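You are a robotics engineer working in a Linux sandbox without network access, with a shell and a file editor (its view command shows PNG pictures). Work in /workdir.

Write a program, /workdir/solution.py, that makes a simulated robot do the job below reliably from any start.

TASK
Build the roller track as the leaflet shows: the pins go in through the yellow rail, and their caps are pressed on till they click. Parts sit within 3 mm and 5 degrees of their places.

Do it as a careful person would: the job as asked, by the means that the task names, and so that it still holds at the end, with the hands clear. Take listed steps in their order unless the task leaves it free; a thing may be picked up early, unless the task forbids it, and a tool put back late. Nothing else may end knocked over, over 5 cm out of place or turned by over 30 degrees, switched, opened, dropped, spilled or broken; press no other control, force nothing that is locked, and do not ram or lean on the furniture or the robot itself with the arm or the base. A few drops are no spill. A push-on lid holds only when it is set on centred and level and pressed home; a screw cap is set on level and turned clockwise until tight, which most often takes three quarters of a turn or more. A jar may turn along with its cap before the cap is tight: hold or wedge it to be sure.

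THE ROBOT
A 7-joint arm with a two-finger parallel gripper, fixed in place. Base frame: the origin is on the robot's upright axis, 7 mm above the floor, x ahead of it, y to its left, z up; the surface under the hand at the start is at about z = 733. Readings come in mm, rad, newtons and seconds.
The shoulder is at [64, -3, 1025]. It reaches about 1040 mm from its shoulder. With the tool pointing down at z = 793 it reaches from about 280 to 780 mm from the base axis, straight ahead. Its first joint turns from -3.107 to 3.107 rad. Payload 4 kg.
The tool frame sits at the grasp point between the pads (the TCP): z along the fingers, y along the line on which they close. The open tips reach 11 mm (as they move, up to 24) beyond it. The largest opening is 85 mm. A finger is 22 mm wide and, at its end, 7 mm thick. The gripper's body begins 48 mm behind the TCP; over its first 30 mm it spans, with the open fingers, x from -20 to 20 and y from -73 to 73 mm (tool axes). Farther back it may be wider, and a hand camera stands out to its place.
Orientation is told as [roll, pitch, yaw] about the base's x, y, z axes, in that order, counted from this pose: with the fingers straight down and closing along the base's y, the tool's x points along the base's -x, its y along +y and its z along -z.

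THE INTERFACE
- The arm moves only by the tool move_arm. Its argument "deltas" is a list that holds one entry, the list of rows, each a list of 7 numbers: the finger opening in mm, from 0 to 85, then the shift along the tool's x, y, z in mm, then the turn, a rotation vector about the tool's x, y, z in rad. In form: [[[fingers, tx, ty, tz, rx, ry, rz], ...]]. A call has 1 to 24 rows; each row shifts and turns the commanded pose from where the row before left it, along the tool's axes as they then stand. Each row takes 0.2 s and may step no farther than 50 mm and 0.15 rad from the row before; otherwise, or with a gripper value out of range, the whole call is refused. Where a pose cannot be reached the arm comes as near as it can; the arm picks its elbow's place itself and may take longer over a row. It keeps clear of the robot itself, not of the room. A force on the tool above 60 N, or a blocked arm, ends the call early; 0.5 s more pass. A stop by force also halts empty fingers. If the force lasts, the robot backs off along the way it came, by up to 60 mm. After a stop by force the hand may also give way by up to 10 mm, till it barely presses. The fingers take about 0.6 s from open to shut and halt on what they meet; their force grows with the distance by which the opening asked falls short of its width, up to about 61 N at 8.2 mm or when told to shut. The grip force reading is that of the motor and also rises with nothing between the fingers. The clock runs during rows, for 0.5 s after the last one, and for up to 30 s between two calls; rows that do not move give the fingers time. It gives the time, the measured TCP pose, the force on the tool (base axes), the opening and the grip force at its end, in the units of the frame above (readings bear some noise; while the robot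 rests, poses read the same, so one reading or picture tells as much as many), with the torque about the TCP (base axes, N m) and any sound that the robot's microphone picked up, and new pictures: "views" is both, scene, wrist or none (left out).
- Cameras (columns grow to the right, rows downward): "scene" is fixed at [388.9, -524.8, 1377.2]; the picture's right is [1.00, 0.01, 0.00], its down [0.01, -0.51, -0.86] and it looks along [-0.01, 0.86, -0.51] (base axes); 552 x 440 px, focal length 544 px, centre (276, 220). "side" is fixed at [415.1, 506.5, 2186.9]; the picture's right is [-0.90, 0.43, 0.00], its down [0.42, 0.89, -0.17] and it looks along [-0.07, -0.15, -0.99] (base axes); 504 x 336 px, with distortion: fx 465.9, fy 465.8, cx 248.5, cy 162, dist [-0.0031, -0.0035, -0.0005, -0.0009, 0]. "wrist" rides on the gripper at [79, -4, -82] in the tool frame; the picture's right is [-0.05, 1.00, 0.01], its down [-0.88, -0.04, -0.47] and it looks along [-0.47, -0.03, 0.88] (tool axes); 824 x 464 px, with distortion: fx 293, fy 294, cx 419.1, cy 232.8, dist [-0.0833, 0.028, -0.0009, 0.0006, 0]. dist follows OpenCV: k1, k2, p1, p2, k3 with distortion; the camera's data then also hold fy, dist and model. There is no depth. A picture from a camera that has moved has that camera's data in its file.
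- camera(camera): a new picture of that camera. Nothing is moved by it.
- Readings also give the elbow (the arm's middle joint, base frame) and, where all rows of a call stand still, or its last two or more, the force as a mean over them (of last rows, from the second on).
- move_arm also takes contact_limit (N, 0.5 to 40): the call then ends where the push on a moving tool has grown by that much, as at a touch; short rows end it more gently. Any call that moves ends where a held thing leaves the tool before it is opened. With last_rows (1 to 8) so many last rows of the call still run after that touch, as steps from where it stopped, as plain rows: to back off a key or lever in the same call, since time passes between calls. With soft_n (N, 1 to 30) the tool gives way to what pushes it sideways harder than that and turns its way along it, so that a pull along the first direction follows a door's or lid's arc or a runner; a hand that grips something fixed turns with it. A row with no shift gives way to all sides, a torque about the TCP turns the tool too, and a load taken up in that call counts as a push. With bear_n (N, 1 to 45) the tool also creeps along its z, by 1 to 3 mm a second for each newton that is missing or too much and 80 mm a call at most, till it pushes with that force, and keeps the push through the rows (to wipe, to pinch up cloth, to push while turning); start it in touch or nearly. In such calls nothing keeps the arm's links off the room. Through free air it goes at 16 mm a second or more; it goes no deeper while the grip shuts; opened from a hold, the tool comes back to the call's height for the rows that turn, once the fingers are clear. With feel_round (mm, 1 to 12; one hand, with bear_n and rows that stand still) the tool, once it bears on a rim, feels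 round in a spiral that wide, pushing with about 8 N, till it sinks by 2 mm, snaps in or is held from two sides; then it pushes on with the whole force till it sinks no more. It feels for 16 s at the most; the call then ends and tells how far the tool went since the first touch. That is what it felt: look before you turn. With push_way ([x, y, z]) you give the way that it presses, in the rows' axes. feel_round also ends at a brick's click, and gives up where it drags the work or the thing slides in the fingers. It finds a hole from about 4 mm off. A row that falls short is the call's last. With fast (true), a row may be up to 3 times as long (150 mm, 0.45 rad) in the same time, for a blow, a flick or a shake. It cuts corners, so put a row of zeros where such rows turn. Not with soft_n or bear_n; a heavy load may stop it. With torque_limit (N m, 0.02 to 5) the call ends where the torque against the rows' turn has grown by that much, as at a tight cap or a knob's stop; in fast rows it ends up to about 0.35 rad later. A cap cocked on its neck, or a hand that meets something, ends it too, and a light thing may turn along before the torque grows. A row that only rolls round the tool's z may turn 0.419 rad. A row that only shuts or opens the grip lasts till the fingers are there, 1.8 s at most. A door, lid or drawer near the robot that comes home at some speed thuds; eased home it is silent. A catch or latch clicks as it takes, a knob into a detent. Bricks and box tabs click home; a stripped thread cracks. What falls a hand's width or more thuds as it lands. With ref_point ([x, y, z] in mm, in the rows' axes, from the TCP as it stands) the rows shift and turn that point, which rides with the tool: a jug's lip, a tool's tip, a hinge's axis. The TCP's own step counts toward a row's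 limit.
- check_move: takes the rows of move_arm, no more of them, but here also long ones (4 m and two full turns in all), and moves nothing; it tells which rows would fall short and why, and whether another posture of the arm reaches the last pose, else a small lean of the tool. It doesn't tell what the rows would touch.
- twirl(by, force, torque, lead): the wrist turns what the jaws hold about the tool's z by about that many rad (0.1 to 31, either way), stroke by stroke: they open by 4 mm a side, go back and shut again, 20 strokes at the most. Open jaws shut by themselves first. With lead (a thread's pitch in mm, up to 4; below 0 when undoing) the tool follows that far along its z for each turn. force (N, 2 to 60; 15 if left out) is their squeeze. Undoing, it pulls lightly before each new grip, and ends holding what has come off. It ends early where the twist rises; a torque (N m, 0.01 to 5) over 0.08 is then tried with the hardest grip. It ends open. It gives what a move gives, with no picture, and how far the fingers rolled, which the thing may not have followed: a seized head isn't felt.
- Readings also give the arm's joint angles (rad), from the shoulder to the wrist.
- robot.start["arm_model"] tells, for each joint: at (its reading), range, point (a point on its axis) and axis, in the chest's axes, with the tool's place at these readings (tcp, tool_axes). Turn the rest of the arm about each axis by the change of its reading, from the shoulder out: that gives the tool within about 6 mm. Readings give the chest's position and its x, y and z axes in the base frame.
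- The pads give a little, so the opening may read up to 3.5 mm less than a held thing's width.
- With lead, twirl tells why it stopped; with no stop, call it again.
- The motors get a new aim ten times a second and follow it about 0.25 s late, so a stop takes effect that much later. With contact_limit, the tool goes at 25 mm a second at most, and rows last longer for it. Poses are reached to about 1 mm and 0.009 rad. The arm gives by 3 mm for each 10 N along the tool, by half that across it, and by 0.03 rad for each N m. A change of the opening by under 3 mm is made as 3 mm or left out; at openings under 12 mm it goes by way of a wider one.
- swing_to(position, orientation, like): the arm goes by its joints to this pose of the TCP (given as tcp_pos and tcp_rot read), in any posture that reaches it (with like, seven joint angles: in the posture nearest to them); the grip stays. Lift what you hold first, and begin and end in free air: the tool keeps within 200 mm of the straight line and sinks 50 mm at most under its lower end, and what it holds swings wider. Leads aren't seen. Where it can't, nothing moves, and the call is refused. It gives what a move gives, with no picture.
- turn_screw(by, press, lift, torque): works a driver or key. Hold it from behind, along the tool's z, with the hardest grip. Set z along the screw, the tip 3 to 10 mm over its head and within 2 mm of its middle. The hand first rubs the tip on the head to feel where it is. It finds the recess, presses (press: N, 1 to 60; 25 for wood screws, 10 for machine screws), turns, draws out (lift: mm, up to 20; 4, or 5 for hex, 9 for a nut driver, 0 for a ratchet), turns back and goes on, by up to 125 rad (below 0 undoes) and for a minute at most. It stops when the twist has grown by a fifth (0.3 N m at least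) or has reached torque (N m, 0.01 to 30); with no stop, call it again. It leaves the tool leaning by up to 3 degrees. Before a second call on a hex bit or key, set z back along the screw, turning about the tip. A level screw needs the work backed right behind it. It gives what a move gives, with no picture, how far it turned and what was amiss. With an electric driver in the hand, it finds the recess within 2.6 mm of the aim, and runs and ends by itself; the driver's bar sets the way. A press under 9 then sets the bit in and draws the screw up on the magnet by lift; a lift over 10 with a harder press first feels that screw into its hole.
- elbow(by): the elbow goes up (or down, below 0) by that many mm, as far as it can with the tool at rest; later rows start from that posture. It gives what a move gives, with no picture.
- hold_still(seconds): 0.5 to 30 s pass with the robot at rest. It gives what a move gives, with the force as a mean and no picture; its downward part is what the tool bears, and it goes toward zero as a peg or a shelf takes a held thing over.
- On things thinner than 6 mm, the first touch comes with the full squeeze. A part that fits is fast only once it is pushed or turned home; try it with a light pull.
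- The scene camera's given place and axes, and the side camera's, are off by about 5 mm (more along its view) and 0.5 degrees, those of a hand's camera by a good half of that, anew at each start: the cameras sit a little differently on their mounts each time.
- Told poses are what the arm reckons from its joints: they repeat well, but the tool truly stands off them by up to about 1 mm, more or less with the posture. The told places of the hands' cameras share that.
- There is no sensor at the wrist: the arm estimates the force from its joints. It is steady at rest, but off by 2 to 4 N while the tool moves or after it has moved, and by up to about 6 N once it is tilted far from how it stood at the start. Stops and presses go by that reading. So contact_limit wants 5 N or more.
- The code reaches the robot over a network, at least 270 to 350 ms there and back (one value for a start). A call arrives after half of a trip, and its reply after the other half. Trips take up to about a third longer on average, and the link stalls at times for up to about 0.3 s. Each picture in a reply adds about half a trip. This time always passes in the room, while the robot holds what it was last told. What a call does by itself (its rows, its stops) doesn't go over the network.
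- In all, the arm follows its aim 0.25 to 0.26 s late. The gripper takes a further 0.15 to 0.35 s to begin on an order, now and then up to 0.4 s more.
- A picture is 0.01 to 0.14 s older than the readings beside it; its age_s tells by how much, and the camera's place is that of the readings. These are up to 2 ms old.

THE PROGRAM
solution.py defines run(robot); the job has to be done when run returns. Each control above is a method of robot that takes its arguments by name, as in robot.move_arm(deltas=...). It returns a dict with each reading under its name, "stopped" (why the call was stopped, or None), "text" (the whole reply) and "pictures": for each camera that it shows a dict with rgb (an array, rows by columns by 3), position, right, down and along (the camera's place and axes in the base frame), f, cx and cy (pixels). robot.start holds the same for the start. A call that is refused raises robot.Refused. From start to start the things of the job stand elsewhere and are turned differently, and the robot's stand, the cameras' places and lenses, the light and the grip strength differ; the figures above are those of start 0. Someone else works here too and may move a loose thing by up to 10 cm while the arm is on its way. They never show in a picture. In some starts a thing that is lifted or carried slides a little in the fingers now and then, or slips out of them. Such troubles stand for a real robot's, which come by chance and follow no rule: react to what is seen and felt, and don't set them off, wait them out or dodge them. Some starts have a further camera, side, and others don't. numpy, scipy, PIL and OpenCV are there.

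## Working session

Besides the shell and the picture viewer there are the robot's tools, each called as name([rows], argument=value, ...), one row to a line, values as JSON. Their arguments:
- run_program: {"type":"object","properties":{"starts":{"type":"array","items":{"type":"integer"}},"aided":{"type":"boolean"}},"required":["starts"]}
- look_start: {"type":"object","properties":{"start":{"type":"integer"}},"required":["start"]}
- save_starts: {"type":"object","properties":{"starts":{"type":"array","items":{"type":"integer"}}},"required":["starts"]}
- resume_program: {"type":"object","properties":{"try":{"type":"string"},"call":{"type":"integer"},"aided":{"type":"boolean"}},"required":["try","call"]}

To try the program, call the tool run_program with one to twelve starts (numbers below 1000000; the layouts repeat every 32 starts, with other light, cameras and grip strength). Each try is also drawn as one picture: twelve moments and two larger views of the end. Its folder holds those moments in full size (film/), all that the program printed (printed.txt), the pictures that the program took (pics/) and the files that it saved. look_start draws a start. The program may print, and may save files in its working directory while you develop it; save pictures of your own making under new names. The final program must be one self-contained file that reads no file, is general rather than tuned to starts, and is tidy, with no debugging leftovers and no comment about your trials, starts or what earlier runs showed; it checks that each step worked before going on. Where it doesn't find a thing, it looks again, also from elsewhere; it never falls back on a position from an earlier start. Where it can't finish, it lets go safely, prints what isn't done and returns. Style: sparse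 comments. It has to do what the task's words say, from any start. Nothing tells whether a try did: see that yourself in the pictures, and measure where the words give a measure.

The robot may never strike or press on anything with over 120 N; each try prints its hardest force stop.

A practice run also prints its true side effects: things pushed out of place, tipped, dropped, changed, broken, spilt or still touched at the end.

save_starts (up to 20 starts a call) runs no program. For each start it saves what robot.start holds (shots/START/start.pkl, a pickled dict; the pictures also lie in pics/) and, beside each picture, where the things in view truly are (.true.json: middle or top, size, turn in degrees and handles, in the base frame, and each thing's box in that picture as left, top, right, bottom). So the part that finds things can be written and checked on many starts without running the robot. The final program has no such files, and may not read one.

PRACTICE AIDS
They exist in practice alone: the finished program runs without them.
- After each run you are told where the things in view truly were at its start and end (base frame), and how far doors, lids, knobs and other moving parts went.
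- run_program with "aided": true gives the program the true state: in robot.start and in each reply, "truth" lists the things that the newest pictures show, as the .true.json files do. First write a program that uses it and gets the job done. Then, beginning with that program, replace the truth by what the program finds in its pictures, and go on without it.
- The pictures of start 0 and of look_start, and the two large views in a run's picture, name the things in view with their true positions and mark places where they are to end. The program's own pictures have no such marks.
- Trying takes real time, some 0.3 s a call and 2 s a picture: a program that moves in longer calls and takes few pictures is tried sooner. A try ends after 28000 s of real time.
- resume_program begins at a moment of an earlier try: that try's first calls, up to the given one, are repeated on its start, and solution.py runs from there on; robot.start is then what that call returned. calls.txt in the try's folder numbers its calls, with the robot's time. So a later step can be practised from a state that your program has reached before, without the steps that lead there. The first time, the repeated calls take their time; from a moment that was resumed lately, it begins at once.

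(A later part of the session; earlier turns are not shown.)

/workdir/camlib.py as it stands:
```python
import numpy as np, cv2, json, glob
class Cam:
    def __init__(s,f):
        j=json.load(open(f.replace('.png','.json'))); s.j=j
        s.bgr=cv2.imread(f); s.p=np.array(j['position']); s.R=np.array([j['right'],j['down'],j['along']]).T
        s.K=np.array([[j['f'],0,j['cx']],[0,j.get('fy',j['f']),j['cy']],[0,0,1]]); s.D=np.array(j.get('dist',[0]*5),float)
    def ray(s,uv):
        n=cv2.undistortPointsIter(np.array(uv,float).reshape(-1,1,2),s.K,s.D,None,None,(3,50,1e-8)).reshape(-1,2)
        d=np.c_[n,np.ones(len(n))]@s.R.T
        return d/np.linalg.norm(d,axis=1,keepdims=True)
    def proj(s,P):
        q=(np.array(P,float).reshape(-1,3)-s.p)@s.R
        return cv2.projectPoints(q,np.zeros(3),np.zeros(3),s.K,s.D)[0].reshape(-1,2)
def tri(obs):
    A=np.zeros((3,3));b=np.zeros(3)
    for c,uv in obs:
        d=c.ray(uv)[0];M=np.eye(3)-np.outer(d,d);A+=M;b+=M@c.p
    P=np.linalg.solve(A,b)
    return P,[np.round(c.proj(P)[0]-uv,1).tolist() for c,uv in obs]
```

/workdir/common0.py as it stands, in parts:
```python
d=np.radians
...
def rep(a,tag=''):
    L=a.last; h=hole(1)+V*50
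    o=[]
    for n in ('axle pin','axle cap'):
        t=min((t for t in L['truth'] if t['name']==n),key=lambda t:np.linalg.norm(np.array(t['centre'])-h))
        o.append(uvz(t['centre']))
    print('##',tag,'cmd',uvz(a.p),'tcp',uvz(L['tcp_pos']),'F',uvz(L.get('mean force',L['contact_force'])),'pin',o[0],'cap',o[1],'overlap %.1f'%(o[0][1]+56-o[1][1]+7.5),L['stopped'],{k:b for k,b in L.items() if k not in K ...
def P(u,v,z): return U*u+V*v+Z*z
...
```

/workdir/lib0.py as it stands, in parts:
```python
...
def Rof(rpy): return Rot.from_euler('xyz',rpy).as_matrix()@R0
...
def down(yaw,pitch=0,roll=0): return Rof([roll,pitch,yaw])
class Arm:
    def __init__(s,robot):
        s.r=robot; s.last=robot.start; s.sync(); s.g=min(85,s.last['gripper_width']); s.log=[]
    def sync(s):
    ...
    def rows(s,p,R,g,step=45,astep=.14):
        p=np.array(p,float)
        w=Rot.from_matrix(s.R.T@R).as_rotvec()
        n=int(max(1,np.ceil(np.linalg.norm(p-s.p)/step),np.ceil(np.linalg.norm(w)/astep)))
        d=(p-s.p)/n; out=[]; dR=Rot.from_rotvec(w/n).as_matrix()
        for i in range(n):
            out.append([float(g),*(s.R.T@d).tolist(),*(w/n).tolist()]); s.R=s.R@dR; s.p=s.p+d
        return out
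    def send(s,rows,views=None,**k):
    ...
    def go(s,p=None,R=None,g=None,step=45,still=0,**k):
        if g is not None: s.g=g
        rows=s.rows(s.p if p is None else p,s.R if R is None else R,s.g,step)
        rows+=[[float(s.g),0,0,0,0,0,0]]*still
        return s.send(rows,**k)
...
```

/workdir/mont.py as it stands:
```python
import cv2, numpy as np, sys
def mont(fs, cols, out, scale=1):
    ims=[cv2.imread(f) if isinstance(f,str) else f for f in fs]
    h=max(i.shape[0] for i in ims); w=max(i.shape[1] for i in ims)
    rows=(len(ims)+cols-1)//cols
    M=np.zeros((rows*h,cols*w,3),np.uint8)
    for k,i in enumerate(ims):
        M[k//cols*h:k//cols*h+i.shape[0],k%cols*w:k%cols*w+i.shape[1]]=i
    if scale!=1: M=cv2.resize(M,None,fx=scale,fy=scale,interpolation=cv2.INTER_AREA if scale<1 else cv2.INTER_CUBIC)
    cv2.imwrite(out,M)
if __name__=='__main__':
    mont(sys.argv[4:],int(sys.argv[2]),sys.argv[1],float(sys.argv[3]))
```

resume_program(try="runs/011_start0", call=90, aided=true)

```text
start 0: the program ran to its end; ended at 224 s after 45 calls; force stops 0; side effects: none; picture: runs/012_start0/film.png
truly, at the start (base frame, mm): roller middle [90.0, 543.0, 767.0], turned 27.0 degrees; axle pin middle [600.0, 119.0, 760.0], turned -74.0 degrees; roller middle [142.0, 570.0, 767.0], turned 29.0 degrees; axle pin middle [635.0, 152.0, 760.0], turned -80.0 degrees; roller middle [193.0, 597.0, 767.0], turned -152.0 degrees; axle pin middle [671.0, 185.0, 760.0], turned -58.0 degrees; roller middle [244.0, 624.0, 767.0], turned 27.0 degrees; axle pin middle [706.0, 218.0, 760.0], turned -67.0 degrees; axle cap middle [202.0, 342.0, 766.0], turned -172.0 degrees; axle cap middle [216.0, 388.0, 766.0], turned -64.0 degrees; axle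 cap middle [229.0, 434.0, 766.0], turned -109.0 degrees; axle cap middle [242.0, 480.0, 766.0], turned -108.0 degrees; cap board middle [222.0, 411.0, 747.0], turned -16.0 degrees; leaflet middle [547.0, 533.0, 856.0], turned -44.0 degrees; roller board middle [167.0, 584.0, 746.0], turned -62.0 degrees
truly, at the end (base frame, mm): roller middle [319.0, 258.0, 775.0], turned 46.0 degrees; axle pin middle [600.0, 119.0, 760.0], turned -53.0 degrees; roller middle [355.0, 295.0, 775.0], turned -134.0 degrees; axle pin middle [357.0, 293.0, 776.0], turned -134.0 degrees; roller middle [193.0, 597.0, 767.0], turned 28.0 degrees; axle pin middle [671.0, 185.0, 760.0], turned -15.0 degrees; roller middle [244.0, 624.0, 767.0], turned 28.0 degrees; axle pin middle [706.0, 218.0, 760.0], turned -46.0 degrees; axle cap middle [318.0, 331.0, 775.0], turned -136.0 degrees; axle cap middle [215.0, 388.0, 766.0], turned -108.0 degrees; axle cap middle [229.0, 434.0, 766.0], turned -109.0 degrees; axle cap middle [242.0, 480.0, 766.0], turned -109.0 degrees; pin board middle [648.0, 174.0, 745.0], turned -47.0 degrees; cap board middle [222.0, 412.0, 747.0], turned -16.0 degrees; leaflet middle [547.0, 533.0, 856.0], turned -44.0 degrees; roller board middle [167.0, 584.0, 746.0], turned -62.0 degrees
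##  cmd [459.  23. 791.] tcp [459.4  23.9 791.5] F [ 0.2 -0.3 -0.8] pin [458.8 -53.3 776. ] cap [428.5 114.9 766. ] overlap -104.7 None {}
##  cmd [459.  21. 791.] tcp [459.4  21.8 791.3] F [ 0.1 -1.1 -0.3] pin [458.8 -53.3 776. ] cap [428.5 114.9 766. ] overlap -104.7 None {}
##  cmd [459.  20. 791.] tcp [459.4  20.2 791.3] F [-0.7 -0.8 -0.4] pin [458.8 -53.3 776. ] cap [428.5 114.9 766. ] overlap -104.7 None {}
##  cmd [459.  19. 791.] tcp [459.4  20.2 791.3] F [-0.7 -0.8 -0.5] pin [458.8 -53.3 776. ] cap [428.5 114.9 766. ] overlap -104.7 None {}
##  cmd [459.  18. 791.] tcp [459.4  18.9 791.3] F [-0.   0.4 -1.5] pin [459.5 -54.  776. ] cap [428.5 114.9 766. ] overlap -105.4 None {}
##  cmd [459.  17. 791.] tcp [459.4  17.9 791.1] F [ 0.2  1.  -1.2] pin [458.7 -54.7 776. ] cap [428.5 114.9 766. ] overlap -106.1 None {}
## home cmd [ 459.7 -116.4  789.2] tcp [ 459.9 -119.6  789.2] F [-0.5 -7.1  1.2] pin [458.8 -53.3 776. ] cap [428.5 114.9 766. ] overlap -104.7 None {}
## step 8 cmd [459.  12. 791.] tcp [460.4  17.8 792.1] F [-0.2  8.9  0.8] pin [458.7 -54.7 776. ] cap [428.5 114.9 766. ] overlap -106.1 None {}
## home cmd [ 459.7 -116.4  789.2] tcp [ 460.1 -119.9  788.9] F [-2.8 -7.3 -1.2] pin [458.8 -53.3 776. ] cap [428.5 114.9 766. ] overlap -104.7 None {}
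## step 15 cmd [459.  12. 791.] tcp [460.7  17.7 791.6] F [-0.1  8.7 -0.4] pin [459.4 -55.4 776. ] cap [428.5 114.9 766. ] overlap -106.8 None {}
## home cmd [ 459.7 -116.4  789.2] tcp [ 460.6 -119.8  789.5] F [-0.1 -8.6 -0.2] pin [458.8 -53.3 776. ] cap [428.5 114.9 766. ] overlap -104.7 None {}
## step 25 cmd [459.  12. 791.] tcp [460.5  17.8 791.9] F [-2.2  8.9  0.4] pin [459.4 -55.4 776. ] cap [428.5 114.9 766. ] overlap -106.8 None {}
## home cmd [ 459.7 -116.4  789.2] tcp [ 460.7 -119.5  789.6] F [-0.8 -5.2 -1. ] pin [458.8 -53.3 776. ] cap [428.5 114.9 766. ] overlap -104.7 None {}
```

```bash
cd /workdir; cat >> common0.py <<'E'
def about(a,c,w,n=3,dp=0):
    Q=Rot.from_rotvec(np.array(w)/n).as_matrix(); rows=[]
    for i in range(n):
        rows+=a.rows(c+Q@(a.p-c)+dp/n,Q@a.R,a.g); c=c+dp/n
    a.send(rows+[[a.g,0,0,0,0,0,0]]*2,views='wrist')
E
sed -i "s/'F',uvz(L.get/'rot',np.degrees(L['tcp_rot']).round(1),'F',uvz(L.get/" common0.py
cat > body.py <<'E'
def run(robot):
    a=Arm(robot); a.g=0
    a.go(P(459,8,850),down(d(-44)),g=32,views='wrist')
    a.go(P(459,8,793),step=15,views='wrist')
    a.go(g=0,still=3,views='wrist'); rep(a,'grip')
    for k in range(2):
        about(a,a.p-V*11,Z*.05); rep(a,'tilt')
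    a.go(a.p+U*10,step=2,still=2,views='wrist'); rep(a,'load')
    for k in range(4):
        about(a,a.p-V*11-U*6.5,-Z*.05); rep(a,'rock')
    a.go(a.p-U*20,step=2,still=2,views='wrist'); rep(a,'load')
    for k in range(4):
        about(a,a.p-V*11+U*6.5,Z*.05); rep(a,'rock')
E
cat lib0.py common0.py body.py > solution.py
```

```text
(no output)
```

resume_program(try="runs/012_start0", call=105, aided=true)

```text
start 0: the program ran to its end; ended at 207 s after 15 calls; force stops 0; side effects: track cap is still touched; picture: runs/013_start0/film.png
truly, at the start (base frame, mm): roller middle [90.0, 543.0, 767.0], turned 27.0 degrees; axle pin middle [600.0, 119.0, 760.0], turned -74.0 degrees; roller middle [142.0, 570.0, 767.0], turned 29.0 degrees; axle pin middle [635.0, 152.0, 760.0], turned -80.0 degrees; roller middle [193.0, 597.0, 767.0], turned -152.0 degrees; axle pin middle [671.0, 185.0, 760.0], turned -58.0 degrees; roller middle [244.0, 624.0, 767.0], turned 27.0 degrees; axle pin middle [706.0, 218.0, 760.0], turned -67.0 degrees; axle cap middle [202.0, 342.0, 766.0], turned -172.0 degrees; axle cap middle [216.0, 388.0, 766.0], turned -64.0 degrees; axle cap middle [229.0, 434.0, 766.0], turned -109.0 degrees; axle cap middle [242.0, 480.0, 766.0], turned -108.0 degrees; cap board middle [222.0, 411.0, 747.0], turned -16.0 degrees; leaflet middle [547.0, 533.0, 856.0], turned -44.0 degrees; roller board middle [167.0, 584.0, 746.0], turned -62.0 degrees
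truly, at the end (base frame, mm): roller middle [319.0, 258.0, 775.0], turned 46.0 degrees; axle pin middle [600.0, 119.0, 760.0], turned -53.0 degrees; roller middle [355.0, 295.0, 775.0], turned -132.0 degrees; axle pin middle [357.0, 293.0, 776.0], turned -132.0 degrees; roller middle [193.0, 597.0, 767.0], turned 28.0 degrees; axle pin middle [671.0, 185.0, 760.0], turned -15.0 degrees; roller middle [244.0, 624.0, 767.0], turned 28.0 degrees; axle pin middle [706.0, 218.0, 760.0], turned -46.0 degrees; axle cap middle [318.0, 329.0, 776.0], turned -131.0 degrees; axle cap middle [215.0, 388.0, 766.0], turned -108.0 degrees; axle cap middle [229.0, 434.0, 766.0], turned -109.0 degrees; axle cap middle [242.0, 480.0, 766.0], turned -109.0 degrees; cap board middle [222.0, 412.0, 747.0], turned -16.0 degrees; roller board middle [167.0, 584.0, 746.0], turned -62.0 degrees; leaflet middle [547.0, 533.0, 856.0], turned -44.0 degrees; pin board middle [648.0, 174.0, 745.0], turned -47.0 degrees
## grip cmd [459.   8. 793.] tcp [459.5   7.8 791.9] rot [ -0.4  -0.1 -44. ] F [-1.2 -1.2  1. ] pin [458.8 -53.3 776. ] cap [459.    1.2 776. ] overlap 9.0 None {}
## tilt cmd [458.5   8.  793. ] tcp [459.    7.8 791.9] rot [ -0.5  -0.1 -41.3] F [-1.8  0.5 -0.2] pin [458.8 -53.3 776. ] cap [459.    1.2 776. ] overlap 9.0 None {}
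## tilt cmd [457.9   8.  793. ] tcp [458.3   7.9 792. ] rot [ -0.3   0.1 -38.8] F [-1.9  1.5  0.4] pin [458.8 -53.3 776. ] cap [459.    1.2 776. ] overlap 9.0 None {}
## load cmd [467.9   8.  793. ] tcp [459.1   8.  792. ] rot [ -1.4   0.  -38.8] F [-15.6   1.4   6.3] pin [458.8 -53.3 776. ] cap [459.    1.2 776. ] overlap 9.0 None {}
## rock cmd [468.4   7.6 793. ] tcp [459.6   7.9 791.9] rot [ -1.3  -0.1 -41.5] F [-15.5   0.7   5.6] pin [458.8 -53.3 776. ] cap [459.7   1.9 776. ] overlap 8.3 None {}
## rock cmd [469.    7.3 793. ] tcp [460.2   7.6 792. ] rot [ -1.4  -0.1 -44.3] F [-16.8   0.2   5.8] pin [458.8 -53.3 776. ] cap [460.4   1.2 776. ] overlap 9.0 None {}
## rock cmd [469.5   7.  793. ] tcp [460.6   7.3 792.1] rot [ -1.5   0.  -47.1] F [-17.8  -0.2   7. ] pin [458.8 -53.3 776. ] cap [459.7   0.5 776. ] overlap 9.7 None {}
## rock cmd [470.1   6.6 793. ] tcp [461.    7.  792.1] rot [ -1.5  -0.1 -49.9] F [-17.5   1.3   5.2] pin [458.8 -53.3 776. ] cap [459.7   0.5 776. ] overlap 9.7 None {}
## load cmd [450.1   6.6 793. ] tcp [459.2   6.6 792.5] rot [  1.    0.3 -49.5] F [11.6  1.  -1. ] pin [458.8 -53.3 776. ] cap [459.   -0.2 776. ] overlap 10.4 None {}
## rock cmd [449.5   6.3 793. ] tcp [458.6   6.4 792.7] rot [  0.8   0.  -46.7] F [12.8 -0.8 -0.8] pin [458.8 -53.3 776. ] cap [458.3   0.5 776. ] overlap 9.7 None {}
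## rock cmd [449.    5.9 793. ] tcp [457.8   6.3 792.4] rot [  0.9  -0.2 -43.8] F [12.3 -0.7 -1.1] pin [458.8 -53.3 776. ] cap [457.6  -0.2 776. ] overlap 10.4 None {}
## rock cmd [448.4   5.6 793. ] tcp [457.4   6.  792.5] rot [  0.8  -0.1 -41.5] F [12.2  0.2  0.1] pin [458.8 -53.3 776. ] cap [457.6  -0.2 776. ] overlap 10.4 None {'heard': 'snap'}
## rock cmd [447.9   5.3 793. ] tcp [457.3   5.9 792.7] rot [  1.    0.  -39.8] F [12.8  2.3  0. ] pin [458.8 -53.3 776. ] cap [457.6  -0.2 776. ] overlap 10.4 None {}
```

```bash
cd /workdir
cat > summ.py <<'E'
import pickle, json, numpy as np
def things(s):
    st=pickle.load(open(f'shots/{s}/start.pkl','rb'))
    T={}
    for c in st['pictures']:
        for t in json.load(open(f'shots/{s}/pics/000_{c}.true.json'))['things']:
            T[(t['name'],tuple(t['centre']))]=t
    return st,list(T.values())
if __name__=='__main__':
  for s in range(32):
    st,T=things(s)
    tz=min(t['foot_top_z'][0] for t in T if t['name']=='roller')-18.3
    o=f"{s} {len(st['pictures'])} f{st['pictures']['wrist']['f']:.0f} b{np.degrees(np.arctan2(st['tcp_pos'][1],st['tcp_pos'][0]-60)):.0f}"
    for n in ('roller','axle pin','axle cap'):
        L=[t for t in T if t['name']==n]
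        r=[np.hypot(t['centre'][0]-60,t['centre'][1]) for t in L]; c=np.mean([t['centre'] for t in L],0)
        o+=f" | {n[-3:]} r{min(r):.0f}-{max(r):.0f} b{np.degrees(np.arctan2(c[1],c[0]-60)):.0f} "+','.join(f"{t['centre'][2]-tz:.0f}"+('' if abs(t['tilt']-90)<2 else f"/{t['tilt']}") for t in (L if n=='axle pin' or any(abs(t['tilt']-90)>=2 for t in L) else L[:1]))
    for t in T:
        if t['name']=='leaflet': o+=f" | leaf r{np.hypot(t['centre'][0]-60,t['centre'][1]):.0f} {t['size']}"
    print(o)
E
python3 summ.py
```

```text
0 3 f293 b55 | ler r544-651 b80 34 | pin r553-682 b16 27,27,27,27 | cap r370-513 b68 33 | leaf r722 [388.0, 178.0, 245.0]
1 3 f261 b30 | ler r624-735 b5 34 | pin r461-600 b57 27,27,27,27 | cap r456-591 b40 33,33,33,33/93
2 3 f306 b0 | ler r574-738 b-56 34 | pin r641-759 b6 27,27,27,27 | cap r638-767 b-16 35
3 3 f315 b65 | ler r424-579 b58 35 | pin r574-710 b-2 28,28,28,28 | cap r478-616 b32 34
4 3 f253 b21 | ler r443-609 b66 34 | pin r589-736 b17 27,27,27,27 | cap r444-576 b51 34
5 3 f268 b59 | ler r661-723 b1 35 | pin r471-623 b63 28,28,28,28 | cap r437-586 b51 35
6 3 f320 b24 | ler r374-516 b62 34 | pin r578-698 b-12 27,27,27,27 | cap r366-510 b41 31 | leaf r765 [448.0, 206.0, 283.0]
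7 3 f345 b49 | ler r608-759 b67 34 | pin r569-698 b13 27,27,27,27 | cap r491-631 b50 34
8 3 f315 b85 | ler r506-691 b63 35 | pin r703-757 b8 28,28,28,28 | cap r479-626 b47 32
9 3 f282 b59 | ler r672-833 b9 35 | pin r560-700 b51 28,28,28,28 | cap r535-691 b37 32
10 3 f276 b31 | ler r488-634 b1 34 | pin r462-523 b77 28,28,28,28 | cap r454-594 b58 32 | leaf r813 [427.0, 196.0, 270.0]
11 3 f283 b43 | ler r528-697 b72 33 | pin r533-638 b17 27,27,27,27 | cap r545-672 b54 33
12 3 f275 b16 | ler r492-654 b17 34 | pin r488-623 b73 28,28,28,28 | cap r382-518 b52 34,34,34,34/94
13 3 f296 b72 | ler r546-709 b69 35 | pin r674-783 b16 27,27,27,27 | cap r527-664 b55 34
14 3 f270 b1 | ler r638-763 b20 35 | pin r546-665 b63 28,28,28,28 | cap r555-704 b50 34
15 3 f327 b56 | ler r597-730 b16 35 | pin r577-674 b74 20/92,28,28,28 | cap r420-519 b62 33
16 3 f279 b-6 | ler r685-784 b15 34 | pin r550-684 b70 27,27,27,27 | cap r406-539 b58 35
17 3 f270 b69 | ler r575-707 b14 35 | pin r397-544 b62 28,28,28,28 | cap r455-592 b45 34
18 3 f328 b71 | ler r352-527 b67 35 | pin r634-649 b3 21/92,28,28,28 | cap r486-631 b51 33
19 3 f309 b-13 | ler r651-754 b8 34 | pin r467-569 b58 27,27,27,27 | cap r509-647 b40 34
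20 3 f307 b-5 | ler r468-607 b2 34 | pin r512-656 b69 28,28,28,28 | cap r305-440 b55 32
21 3 f266 b78 | ler r639-798 b11 34 | pin r566-709 b63 27,27,27,27 | cap r513-631 b48 35/92,35,35,35
22 3 f271 b97 | ler r662-835 b73 34 | pin r583-708 b19 27,27,27,27 | cap r485-626 b62 32
23 3 f264 b30 | ler r536-704 b25 35 | pin r679-787 b75 28,28,28,28 | cap r602-743 b62 34
24 3 f292 b41 | ler r456-620 b13 34 | pin r457-596 b75 27,20/92,20/92,27 | cap r423-571 b58 34 | leaf r787 [419.0, 192.0, 265.0]
25 3 f308 b40 | ler r556-720 b18 35 | pin r538-694 b66 21/92,28,28,28 | cap r521-675 b52 34
26 3 f257 b6 | ler r550-722 b52 35 | pin r581-729 b-3 28,28/92,28,28 | cap r357-497 b39 34 | leaf r810 [395.0, 181.0, 250.0]
27 3 f267 b69 | ler r563-734 b70 34 | pin r582-699 b18 28,28,28,28 | cap r551-684 b57 33
28 3 f349 b9 | ler r553-730 b75 34 | pin r676-816 b25 27,27,27,27 | cap r517-661 b61 34
29 3 f273 b60 | ler r519-683 b63 35 | pin r630-781 b11 28,28,28,28 | cap r606-729 b44 32
30 3 f255 b46 | ler r546-721 b78 34 | pin r645-797 b25 28/86,27,27,27 | cap r560-695 b66 32,32,33/93,32
31 3 f275 b-4 | ler r615-705 b10 34 | pin r521-670 b63 27,27,27,27 | cap r415-562 b47 34
```

```bash
cd /workdir; python3 - <<'E'
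import cv2,glob
from mont import mont
f=sorted(glob.glob('runs/004_start0/pics/0*_wrist.png'))
g=sorted(glob.glob('runs/005_start0/pics/0*_wrist.png'))
def c(f,x,y): return cv2.imread(f)[y-40:y+40,x-50:x+50]
ims=[c(f[3],438,205),c(f[3],438,285),c(f[13],435,272),c(f[12],436,335),c(f[5],440,255),c(f[8],385,180),c(f[18],388,155),c(f[16],382,165)]
mont(ims,4,'v/a.png',4)
E
```

```text
(no output)
```

View /workdir/v/a.png

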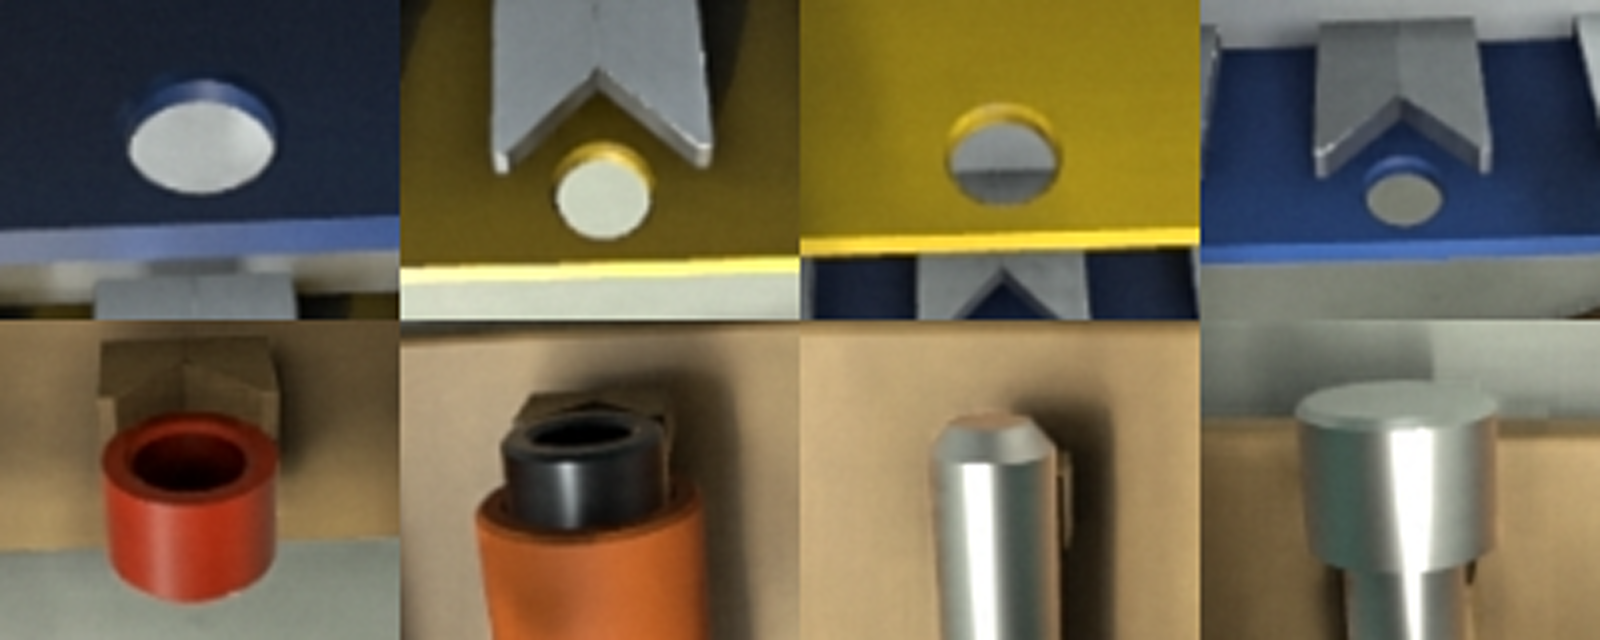

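```bash
cd /workdir; cat > t2.py <<'E'
from summ import things
from camlib import *
from lib0 import Rof
A=[]
for s in range(32):
    st,T=things(s); w=st['pictures']['wrist']; R=Rof(st['tcp_rot'])
    p=R.T@(w['position']-st['tcp_pos']); al=R.T@w['along']; r=R.T@w['right']
    tilt=np.degrees(np.arctan2(-al[0],al[2]))
    c=Cam(f'shots/{s}/pics/000_wrist.png'); d=c.ray([[412,463],[412,0]])@R
    A.append([*p,tilt,np.degrees(al[1]),np.degrees(r[0]),w['f'],w['dist'][0],*np.degrees(np.arctan2(-d[:,0],d[:,2]))])
    o=f'{s:2d}'
    for cam in ('wrist','scene'):
      c=Cam(f'shots/{s}/pics/000_{cam}.png'); hsv=cv2.cvtColor(c.bgr.astype(np.float32)/255,cv2.COLOR_BGR2HSV)
      for n in ('roller','axle cap','axle pin'):
        P=np.array([t['centre'] for t in T if t['name']==n])
        if n=='axle pin': P=(P[1:]+P[:-1])/2-[0,0,18]
        uv=c.proj(P).round().astype(int); v=[hsv[y,x] for (x,y),q in zip(uv,P) if 0<=x<hsv.shape[1] and 0<=y<hsv.shape[0] and hsv[y,x,1]>.3]
        if v: v=np.array(v); v[:,0]=(v[:,0]+180)%360-180; m=np.median(v,0); o+=' | %3.0f %.2f %.2f'%tuple(m)
        else: o+=' |              '
    print(o)
A=np.array(A); print(A.min(0),A.max(0),A.mean(0),sep='\n')
E
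python3 t2.py
```

```text
 0 |  23 0.78 0.85 |  11 0.60 0.96 |  37 0.48 0.62 |  25 0.65 0.77 |  24 0.76 0.38 |  64 0.33 0.16
 1 |  23 0.63 1.00 |   4 0.74 0.78 |  33 0.53 0.55 |  25 0.66 0.92 |   9 0.79 0.60 |  41 0.52 0.47
 2 |               |   5 0.68 0.51 |  36 0.43 0.53 |  31 0.89 0.87 |  11 0.78 0.36 |              
 3 |  17 0.78 0.80 |   0 0.78 0.39 |  27 0.45 0.53 |   8 0.38 0.73 |               |  17 0.55 0.46
 4 |  24 0.70 0.74 |  -0 0.53 0.75 |  30 0.45 0.51 |  25 0.73 0.82 |  -2 0.77 0.34 |  31 0.46 0.58
 5 |  22 0.80 0.86 |   3 0.60 0.76 |  44 0.59 0.57 |  19 0.73 0.71 |   1 0.71 0.46 |  45 0.40 0.16
 6 |  29 0.73 0.66 |   7 0.82 0.65 |  44 0.31 0.75 |  30 0.72 0.73 |  17 0.91 0.35 |  41 0.41 0.66
 7 |  22 0.76 0.78 |  -0 0.67 0.78 |  29 0.55 0.56 |  26 0.74 0.73 |   6 0.81 0.36 |  38 0.45 0.49
 8 |  12 0.62 0.80 |   6 0.71 0.38 |               |  20 0.60 0.66 |  14 0.73 0.40 |  30 0.38 0.56
 9 |  22 0.77 0.66 |   3 0.67 0.71 |  30 0.48 0.51 |  26 0.85 0.61 |   9 0.94 0.35 |  38 0.57 0.45
10 |  27 0.88 0.81 |   3 0.65 0.78 |               |  25 0.78 0.78 |  -2 0.66 0.75 |  38 0.42 0.51
11 |  25 0.84 0.99 |  -5 0.61 0.70 |  36 0.48 0.79 |  26 0.90 0.98 |  19 0.60 0.31 |  33 0.51 0.71
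12 |  21 0.72 0.64 |  -9 0.59 0.64 |  35 0.52 0.47 |  15 0.45 0.34 |   4 0.66 0.29 |  31 0.54 0.50
13 |  24 0.89 0.75 |  -3 0.78 0.63 |  34 0.47 0.55 |  21 0.78 0.14 |  26 0.40 0.31 |  36 0.36 0.60
14 |  22 0.83 0.94 |   8 0.85 0.59 |  30 0.42 0.55 |  26 0.40 0.13 |  36 0.68 0.29 |  32 0.43 0.39
15 |  23 0.82 0.80 |   0 0.76 0.62 |  28 0.56 0.52 |  26 0.76 1.00 |   6 0.52 0.58 |  33 0.55 0.58
16 |  27 0.88 0.82 |               |               |  25 0.90 0.74 |   9 0.86 0.64 |  27 0.45 0.55
17 |  21 0.77 0.83 |   1 0.68 0.79 |  24 0.43 0.53 |  21 0.78 0.65 |  16 0.52 0.43 |              
18 |  14 0.65 0.99 |   8 0.81 0.85 |               |  14 0.67 0.99 |   8 0.91 0.51 |  31 0.53 0.62
19 |  27 0.82 0.77 |  -8 0.68 0.41 |               |               |  35 0.45 0.25 |              
20 |  23 0.89 0.78 |   4 0.69 0.73 |               |  24 0.93 0.62 |   4 0.74 0.56 |  23 0.53 0.59
21 |  22 0.78 0.87 |  10 0.76 0.62 |  35 0.44 0.82 |  24 0.70 0.85 |  12 0.44 1.00 |              
22 |  24 0.82 0.60 |  12 0.77 0.55 |  37 0.48 0.52 |  24 0.87 0.65 |  33 0.48 0.47 |  33 0.49 0.43
23 |  28 0.77 0.89 |   9 0.53 0.81 |               |  24 0.82 0.87 |   4 0.75 0.61 |  20 0.50 0.68
24 |  26 0.85 0.66 |   0 0.53 0.35 |               |  26 0.92 0.84 |  -4 0.74 0.51 |  14 0.76 0.33
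25 |  19 0.76 0.78 |   2 0.69 0.54 |  30 0.43 0.60 |  23 0.75 0.91 |   7 0.89 0.29 |  35 0.44 0.66
26 |  13 0.66 0.84 |  -9 0.64 0.91 |  30 0.42 0.59 |  18 0.77 0.51 |   6 0.62 0.46 |  34 0.39 0.34
27 |  17 0.70 0.93 |   6 0.62 0.78 |  31 0.40 0.65 |  18 0.83 0.34 |  10 0.70 0.34 |  28 0.38 0.52
28 |               |               |               |  24 0.71 0.91 | -13 0.64 0.80 |              
29 |  12 0.69 0.73 |  -4 0.66 0.65 |               |  12 0.66 0.84 |  -6 0.63 0.68 |  24 0.39 0.67
30 |  19 0.71 0.88 |   8 0.62 0.80 |               |  13 0.64 0.89 |               |  27 0.40 0.45
31 |  15 0.60 0.94 |  11 0.86 0.54 |               |  21 0.77 0.83 |  14 0.84 0.78 |  35 0.51 0.62
[ 74.2   -7.08 -86.6   20.68  -3.77  -5.77 252.6   -0.1   57.8  -20.63]
[ 86.2    5.2  -79.1   30.57   3.92   6.78 349.1   -0.03  72.58  -6.11]
[ 79.8   -0.3  -82.85  25.67   0.39   0.76 289.29  -0.07  65.71 -14.02]
```

```bash
mkdir -p /workdir/src; cd /workdir; cat > src/a_base.py <<'E'
"""Builds the roller track: rollers into the cradles, pins through the yellow rail, caps on."""
import cv2
import numpy as np
from scipy import ndimage
from scipy.spatial.transform import Rotation

UP = np.array([0.0, 0.0, 1.0])
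FINGERS_DOWN = np.diag([-1.0, 1.0, -1.0])
TOLD_TABLE = 733.0
rad = np.radians


# ---------------------------------------------------------------- geometry

def unit(v):
    v = np.asarray(v, float)
    return v / np.maximum(np.linalg.norm(v, axis=-1, keepdims=True), 1e-9)


def turn(rotvec):
    return cv2.Rodrigues(np.asarray(rotvec, float))[0]


def level(yaw):
    return np.array([np.cos(yaw), np.sin(yaw), 0.0])


def heading(v):
    return np.arctan2(v[1], v[0])


def angle_between(a, b):
    return np.arccos(np.clip(unit(a) @ unit(b), -1, 1))


def axes_of(rpy):
    return Rotation.from_euler("xyz", rpy).as_matrix() @ FINGERS_DOWN


def rpy_of(axes):
    return Rotation.from_matrix(axes @ FINGERS_DOWN).as_euler("xyz")


def tip_reach(opening):
    """How far the finger tips stand beyond the TCP; they swing on 57 mm links."""
    return 24.2 - 57 + np.sqrt(57 ** 2 - (opening / 2 - 5.5) ** 2)


def gripper_solids(opening):
    """Corner points of convex pieces that cover the gripper, in the tool frame."""
    tip, half = tip_reach(opening), opening / 2
    pieces = [
        [(11, half, tip), (11, half + 7.5, tip), (11, half, tip - 39), (11, half + 7.5, tip - 39)],
        [(8, half + 6, tip - 3), (8, half + 13, tip - 3), (8, half + 6, tip - 40), (8, half + 16, tip - 40)],
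        [(14, half + 1, tip - 38), (20, half + 13, tip - 38), (20, half + 1, tip - 46),
         (20, 5, -76), (20, 20, -76)],
        [(14, half + 10, tip - 42), (14, half + 30, tip - 44), (14, 48 + 0.6 * half, -62), (14, 20, -70)],
        [(24, 0, -58), (24, 22, -58), (38, 0, -72), (38, 38, -72)],
    ]
    return [np.array([(sx * x, sy * y, z) for x, y, z in piece for sx in (-1, 1)], float)
            for piece in pieces for sy in (-1, 1)]


# ---------------------------------------------------------------- pictures

class View:
    """A picture with its camera. `mount` corrects the told place and axes of the hand camera."""

    def __init__(self, reply, camera="wrist", mount=np.zeros(6)):
        pic = reply["pictures"][camera]
        self.rgb = cv2.GaussianBlur(np.asarray(pic["rgb"], np.float32), (0, 0), 0.6)
        self.focal = np.array([pic["f"], pic.get("fy", pic["f"])], float)
        self.centre = np.array([pic["cx"], pic["cy"]], float) - 0.5
        self.dist = np.array(pic.get("dist", np.zeros(5)), float)
        u, _, vt = np.linalg.svd(np.array([pic["right"], pic["down"], pic["along"]], float).T)
        self.told = np.array(pic["position"], float), u @ vt
        self.tcp, self.tool = np.array(reply["tcp_pos"], float), axes_of(reply["tcp_rot"])
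        self.remount(mount)
        self.free = np.ones(self.rgb.shape[:2], np.uint8)
        if camera == "wrist":
            for solid in gripper_solids(reply["gripper_width"]):
                self.hide(solid @ self.tool.T + self.tcp, 1 if mount.any() else 9)

    def remount(self, mount):
        self.eye = self.told[0] + self.told[1] @ mount[:3]
        self.axes = self.told[1] @ turn(mount[3:])

    def hide(self, points, margin=2):
        hull = cv2.convexHull(self.project(points).round().astype(np.int32))
        cv2.fillConvexPoly(self.free, hull, 0)
        cv2.polylines(self.free, [hull], True, 0, 2 * margin - 1)

    def project(self, points):
        q = (np.asarray(points, float) - self.eye) @ self.axes
        depth = np.maximum(q[..., 2], 0.3 * np.hypot(q[..., 0], q[..., 1]) + 1e-6)
        x, y = q[..., 0] / depth, q[..., 1] / depth
        k1, k2, p1, p2, k3 = self.dist
        r2 = np.minimum(x * x + y * y, 4.0)
        k = 1 + r2 * (k1 + r2 * (k2 + r2 * k3))
        return np.stack([x * k + 2 * p1 * x * y + p2 * (r2 + 2 * x * x),
                         y * k + p1 * (r2 + 2 * y * y) + 2 * p2 * x * y], -1) * self.focal + self.centre

    def ground(self, uv, height):
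        """Where the rays through these pixels meet a level plane."""
        matrix = np.array([[self.focal[0], 0, self.centre[0]], [0, self.focal[1], self.centre[1]], [0, 0, 1]])
        flat = cv2.undistortPoints(np.asarray(uv, float).reshape(-1, 1, 2), matrix, self.dist).reshape(-1, 2)
        rays = np.c_[flat, np.ones(len(flat))] @ self.axes.T
        return self.eye + rays * ((height - self.eye[2]) / np.minimum(rays[:, 2:], -0.02))

    def sees(self, uv, border=3):
        h, w = self.free.shape
        x, y = uv[..., 0].round().astype(int), uv[..., 1].round().astype(int)
        inside = (x >= border) & (x < w - border) & (y >= border) & (y < h - border)
        return inside & (self.free[y.clip(0, h - 1), x.clip(0, w - 1)] > 0)

    def colour(self, uv):
        grid = np.asarray(uv, np.float32).reshape(len(uv), -1, 2)
        out = cv2.remap(self.rgb, grid, None, cv2.INTER_CUBIC, borderMode=cv2.BORDER_REPLICATE)
        return np.maximum(out, 0).reshape(*np.shape(uv)[:-1], 3)

    def plan(self, height, middle, half, cell):
        """The picture as a map of a level plane: colours, where it is seen, and the cells' places."""
        ticks = np.arange(-half, half + cell / 2, cell)
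        x, y = np.meshgrid(middle[0] + ticks, middle[1] + ticks)
        places = np.dstack([x, y, np.full_like(x, height)])
        uv = self.project(places)
        return self.colour(uv), self.sees(uv), places

    def edges(self, uv, normal, reach, shade=None):
        """Offset and strength of the likeliest edge along each normal."""
        steps = np.arange(-reach - 1, reach + 1.01, 0.5)
        strip = self.colour(uv[:, None] + normal[:, None] * steps[:, None])
        if shade is None:
            slope = np.linalg.norm(strip[:, 2:] - strip[:, :-2], axis=2)
            slope *= 10 / np.sqrt(strip.mean((1, 2)) + 15)[:, None]
        else:
            strip = shade(strip)
            slope = np.abs(strip[:, 2:] - strip[:, :-2])
        before, here, after, steps = slope[:, :-2], slope[:, 1:-1], slope[:, 2:], steps[2:-2]
        merit = np.sqrt(here) * ((here >= before) & (here > after)) * np.exp(-0.8 * (steps / reach) ** 2)
        best = np.arange(len(uv)), merit.argmax(1)
        a, b, c = before[best], here[best], after[best]
        between = np.clip(0.5 * (c - a) / np.maximum(2 * b - a - c, 1e-6), -1, 1)
        return steps[best[1]] + 0.5 * between, b * (merit[best] > 0)


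def fit_edges(model, views, x, slack, reaches, shade=None, anchor=None):
    """Moves the parameters x, each by about its slack at most, till the model lies on the edges.

    Returns them with the share of the model's visible points that found an edge, and their count.
    """
    x, slack = np.array(x, float), np.array(slack, float)
    anchor = x.copy() if anchor is None else np.array(anchor, float)
    free = np.flatnonzero(slack)
    support = count = 0
    for reach in reaches:
        matches = []
        for view in views:
            points, tangents, shown = model(x, view, True)
            uv = view.project(points)
            shown = shown & view.sees(uv)
            if shown.any():
                along = unit(view.project(points[shown] + 0.2 * tangents[shown]) - uv[shown])
                normal = along[:, ::-1] * [1, -1]
                offset, strength = view.edges(uv[shown], normal, reach, shade)
                matches.append((view, shown, normal, uv[shown] + normal * offset[:, None], strength))
        count = sum(m[1].sum() for m in matches)
        if count < 12:
            return x, 0.0, count

        def misses(y):
            return np.concatenate([((view.project(model(y, view, False)[shown]) - goal) * normal).sum(1)
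                                   for view, shown, normal, goal, _ in matches])

        strength = np.concatenate([m[4] for m in matches])
        trust = strength ** 2 / (strength ** 2 + 6.0 ** 2)
        miss = misses(x)
        slopes = np.stack([(misses(x + 1e-3 * slack * (np.arange(len(x)) == i)) - miss) / 1e-3 for i in free], 1)
        strayed = (x - anchor)[free] / slack[free]
        step = np.zeros(len(free))
        for width in np.linspace(0.7, 0.2, 5) * reach:
            weight = trust / (1 + ((miss + slopes @ step) / width) ** 2) ** 2 / (0.4 * reach) ** 2
            weighted = slopes.T * weight
            step = -np.linalg.solve(weighted @ slopes + np.eye(len(free)), weighted @ miss + strayed)
        x[free] += step * slack[free]
        support = np.mean(trust * (np.abs(miss + slopes @ step) < 0.7))
    return x, support, count
E
cat > dev.py <<'E'
import glob, pickle, json, os, sys, time
import numpy as np, cv2
np.set_printoptions(suppress=True,precision=2,linewidth=200)
for _f in sorted(glob.glob('/workdir/src/*.py')): exec(compile(open(_f).read(),_f,'exec'))
from mont import mont
def bgr(v): return np.clip(v.rgb[...,::-1],0,255).astype(np.uint8).copy()
def draw(v,items,k=2,crop=None,mask=False):
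    im=bgr(v)
    if mask:
        im=(255*(im/255.)**.6).astype(np.uint8)
    im=cv2.resize(im,None,fx=k,fy=k,interpolation=cv2.INTER_CUBIC)
    if mask:
        cs,_=cv2.findContours(cv2.resize(1-v.free,None,fx=k,fy=k,interpolation=cv2.INTER_NEAREST),cv2.RETR_LIST,cv2.CHAIN_APPROX_NONE); cv2.drawContours(im,cs,-1,(255,0,255),1)
    for model,x in items:
        P,T,ok=model(x,v,True); uv=v.project(P); ok=ok&v.sees(uv)
        for q in uv[ok]: cv2.circle(im,tuple((((q+.5)*k-.5)*16).round().astype(int)),14,(0,255,0),-1,cv2.LINE_AA,4)
    if crop is not None:
        c,h,w=crop; c=np.array(c)*k
        im=cv2.getRectSubPix(im,(int(2*w*k),int(2*h*k)),(float(round(c[0]))-.5,float(round(c[1]))-.5))
    return im
E
cat > t3.py <<'E'
from dev import *
L=[r for r in pickle.load(open('runs/004_start0/log.pkl','rb')) if r['pictures']]
mont([draw(View(L[i],mount=np.zeros(6)+1e-9),[],2,((412,360),104,412),True) for i in (-3,-2,-1)],1,'v/a.png')
E
python3 t3.py
```

```text
(no output)
```

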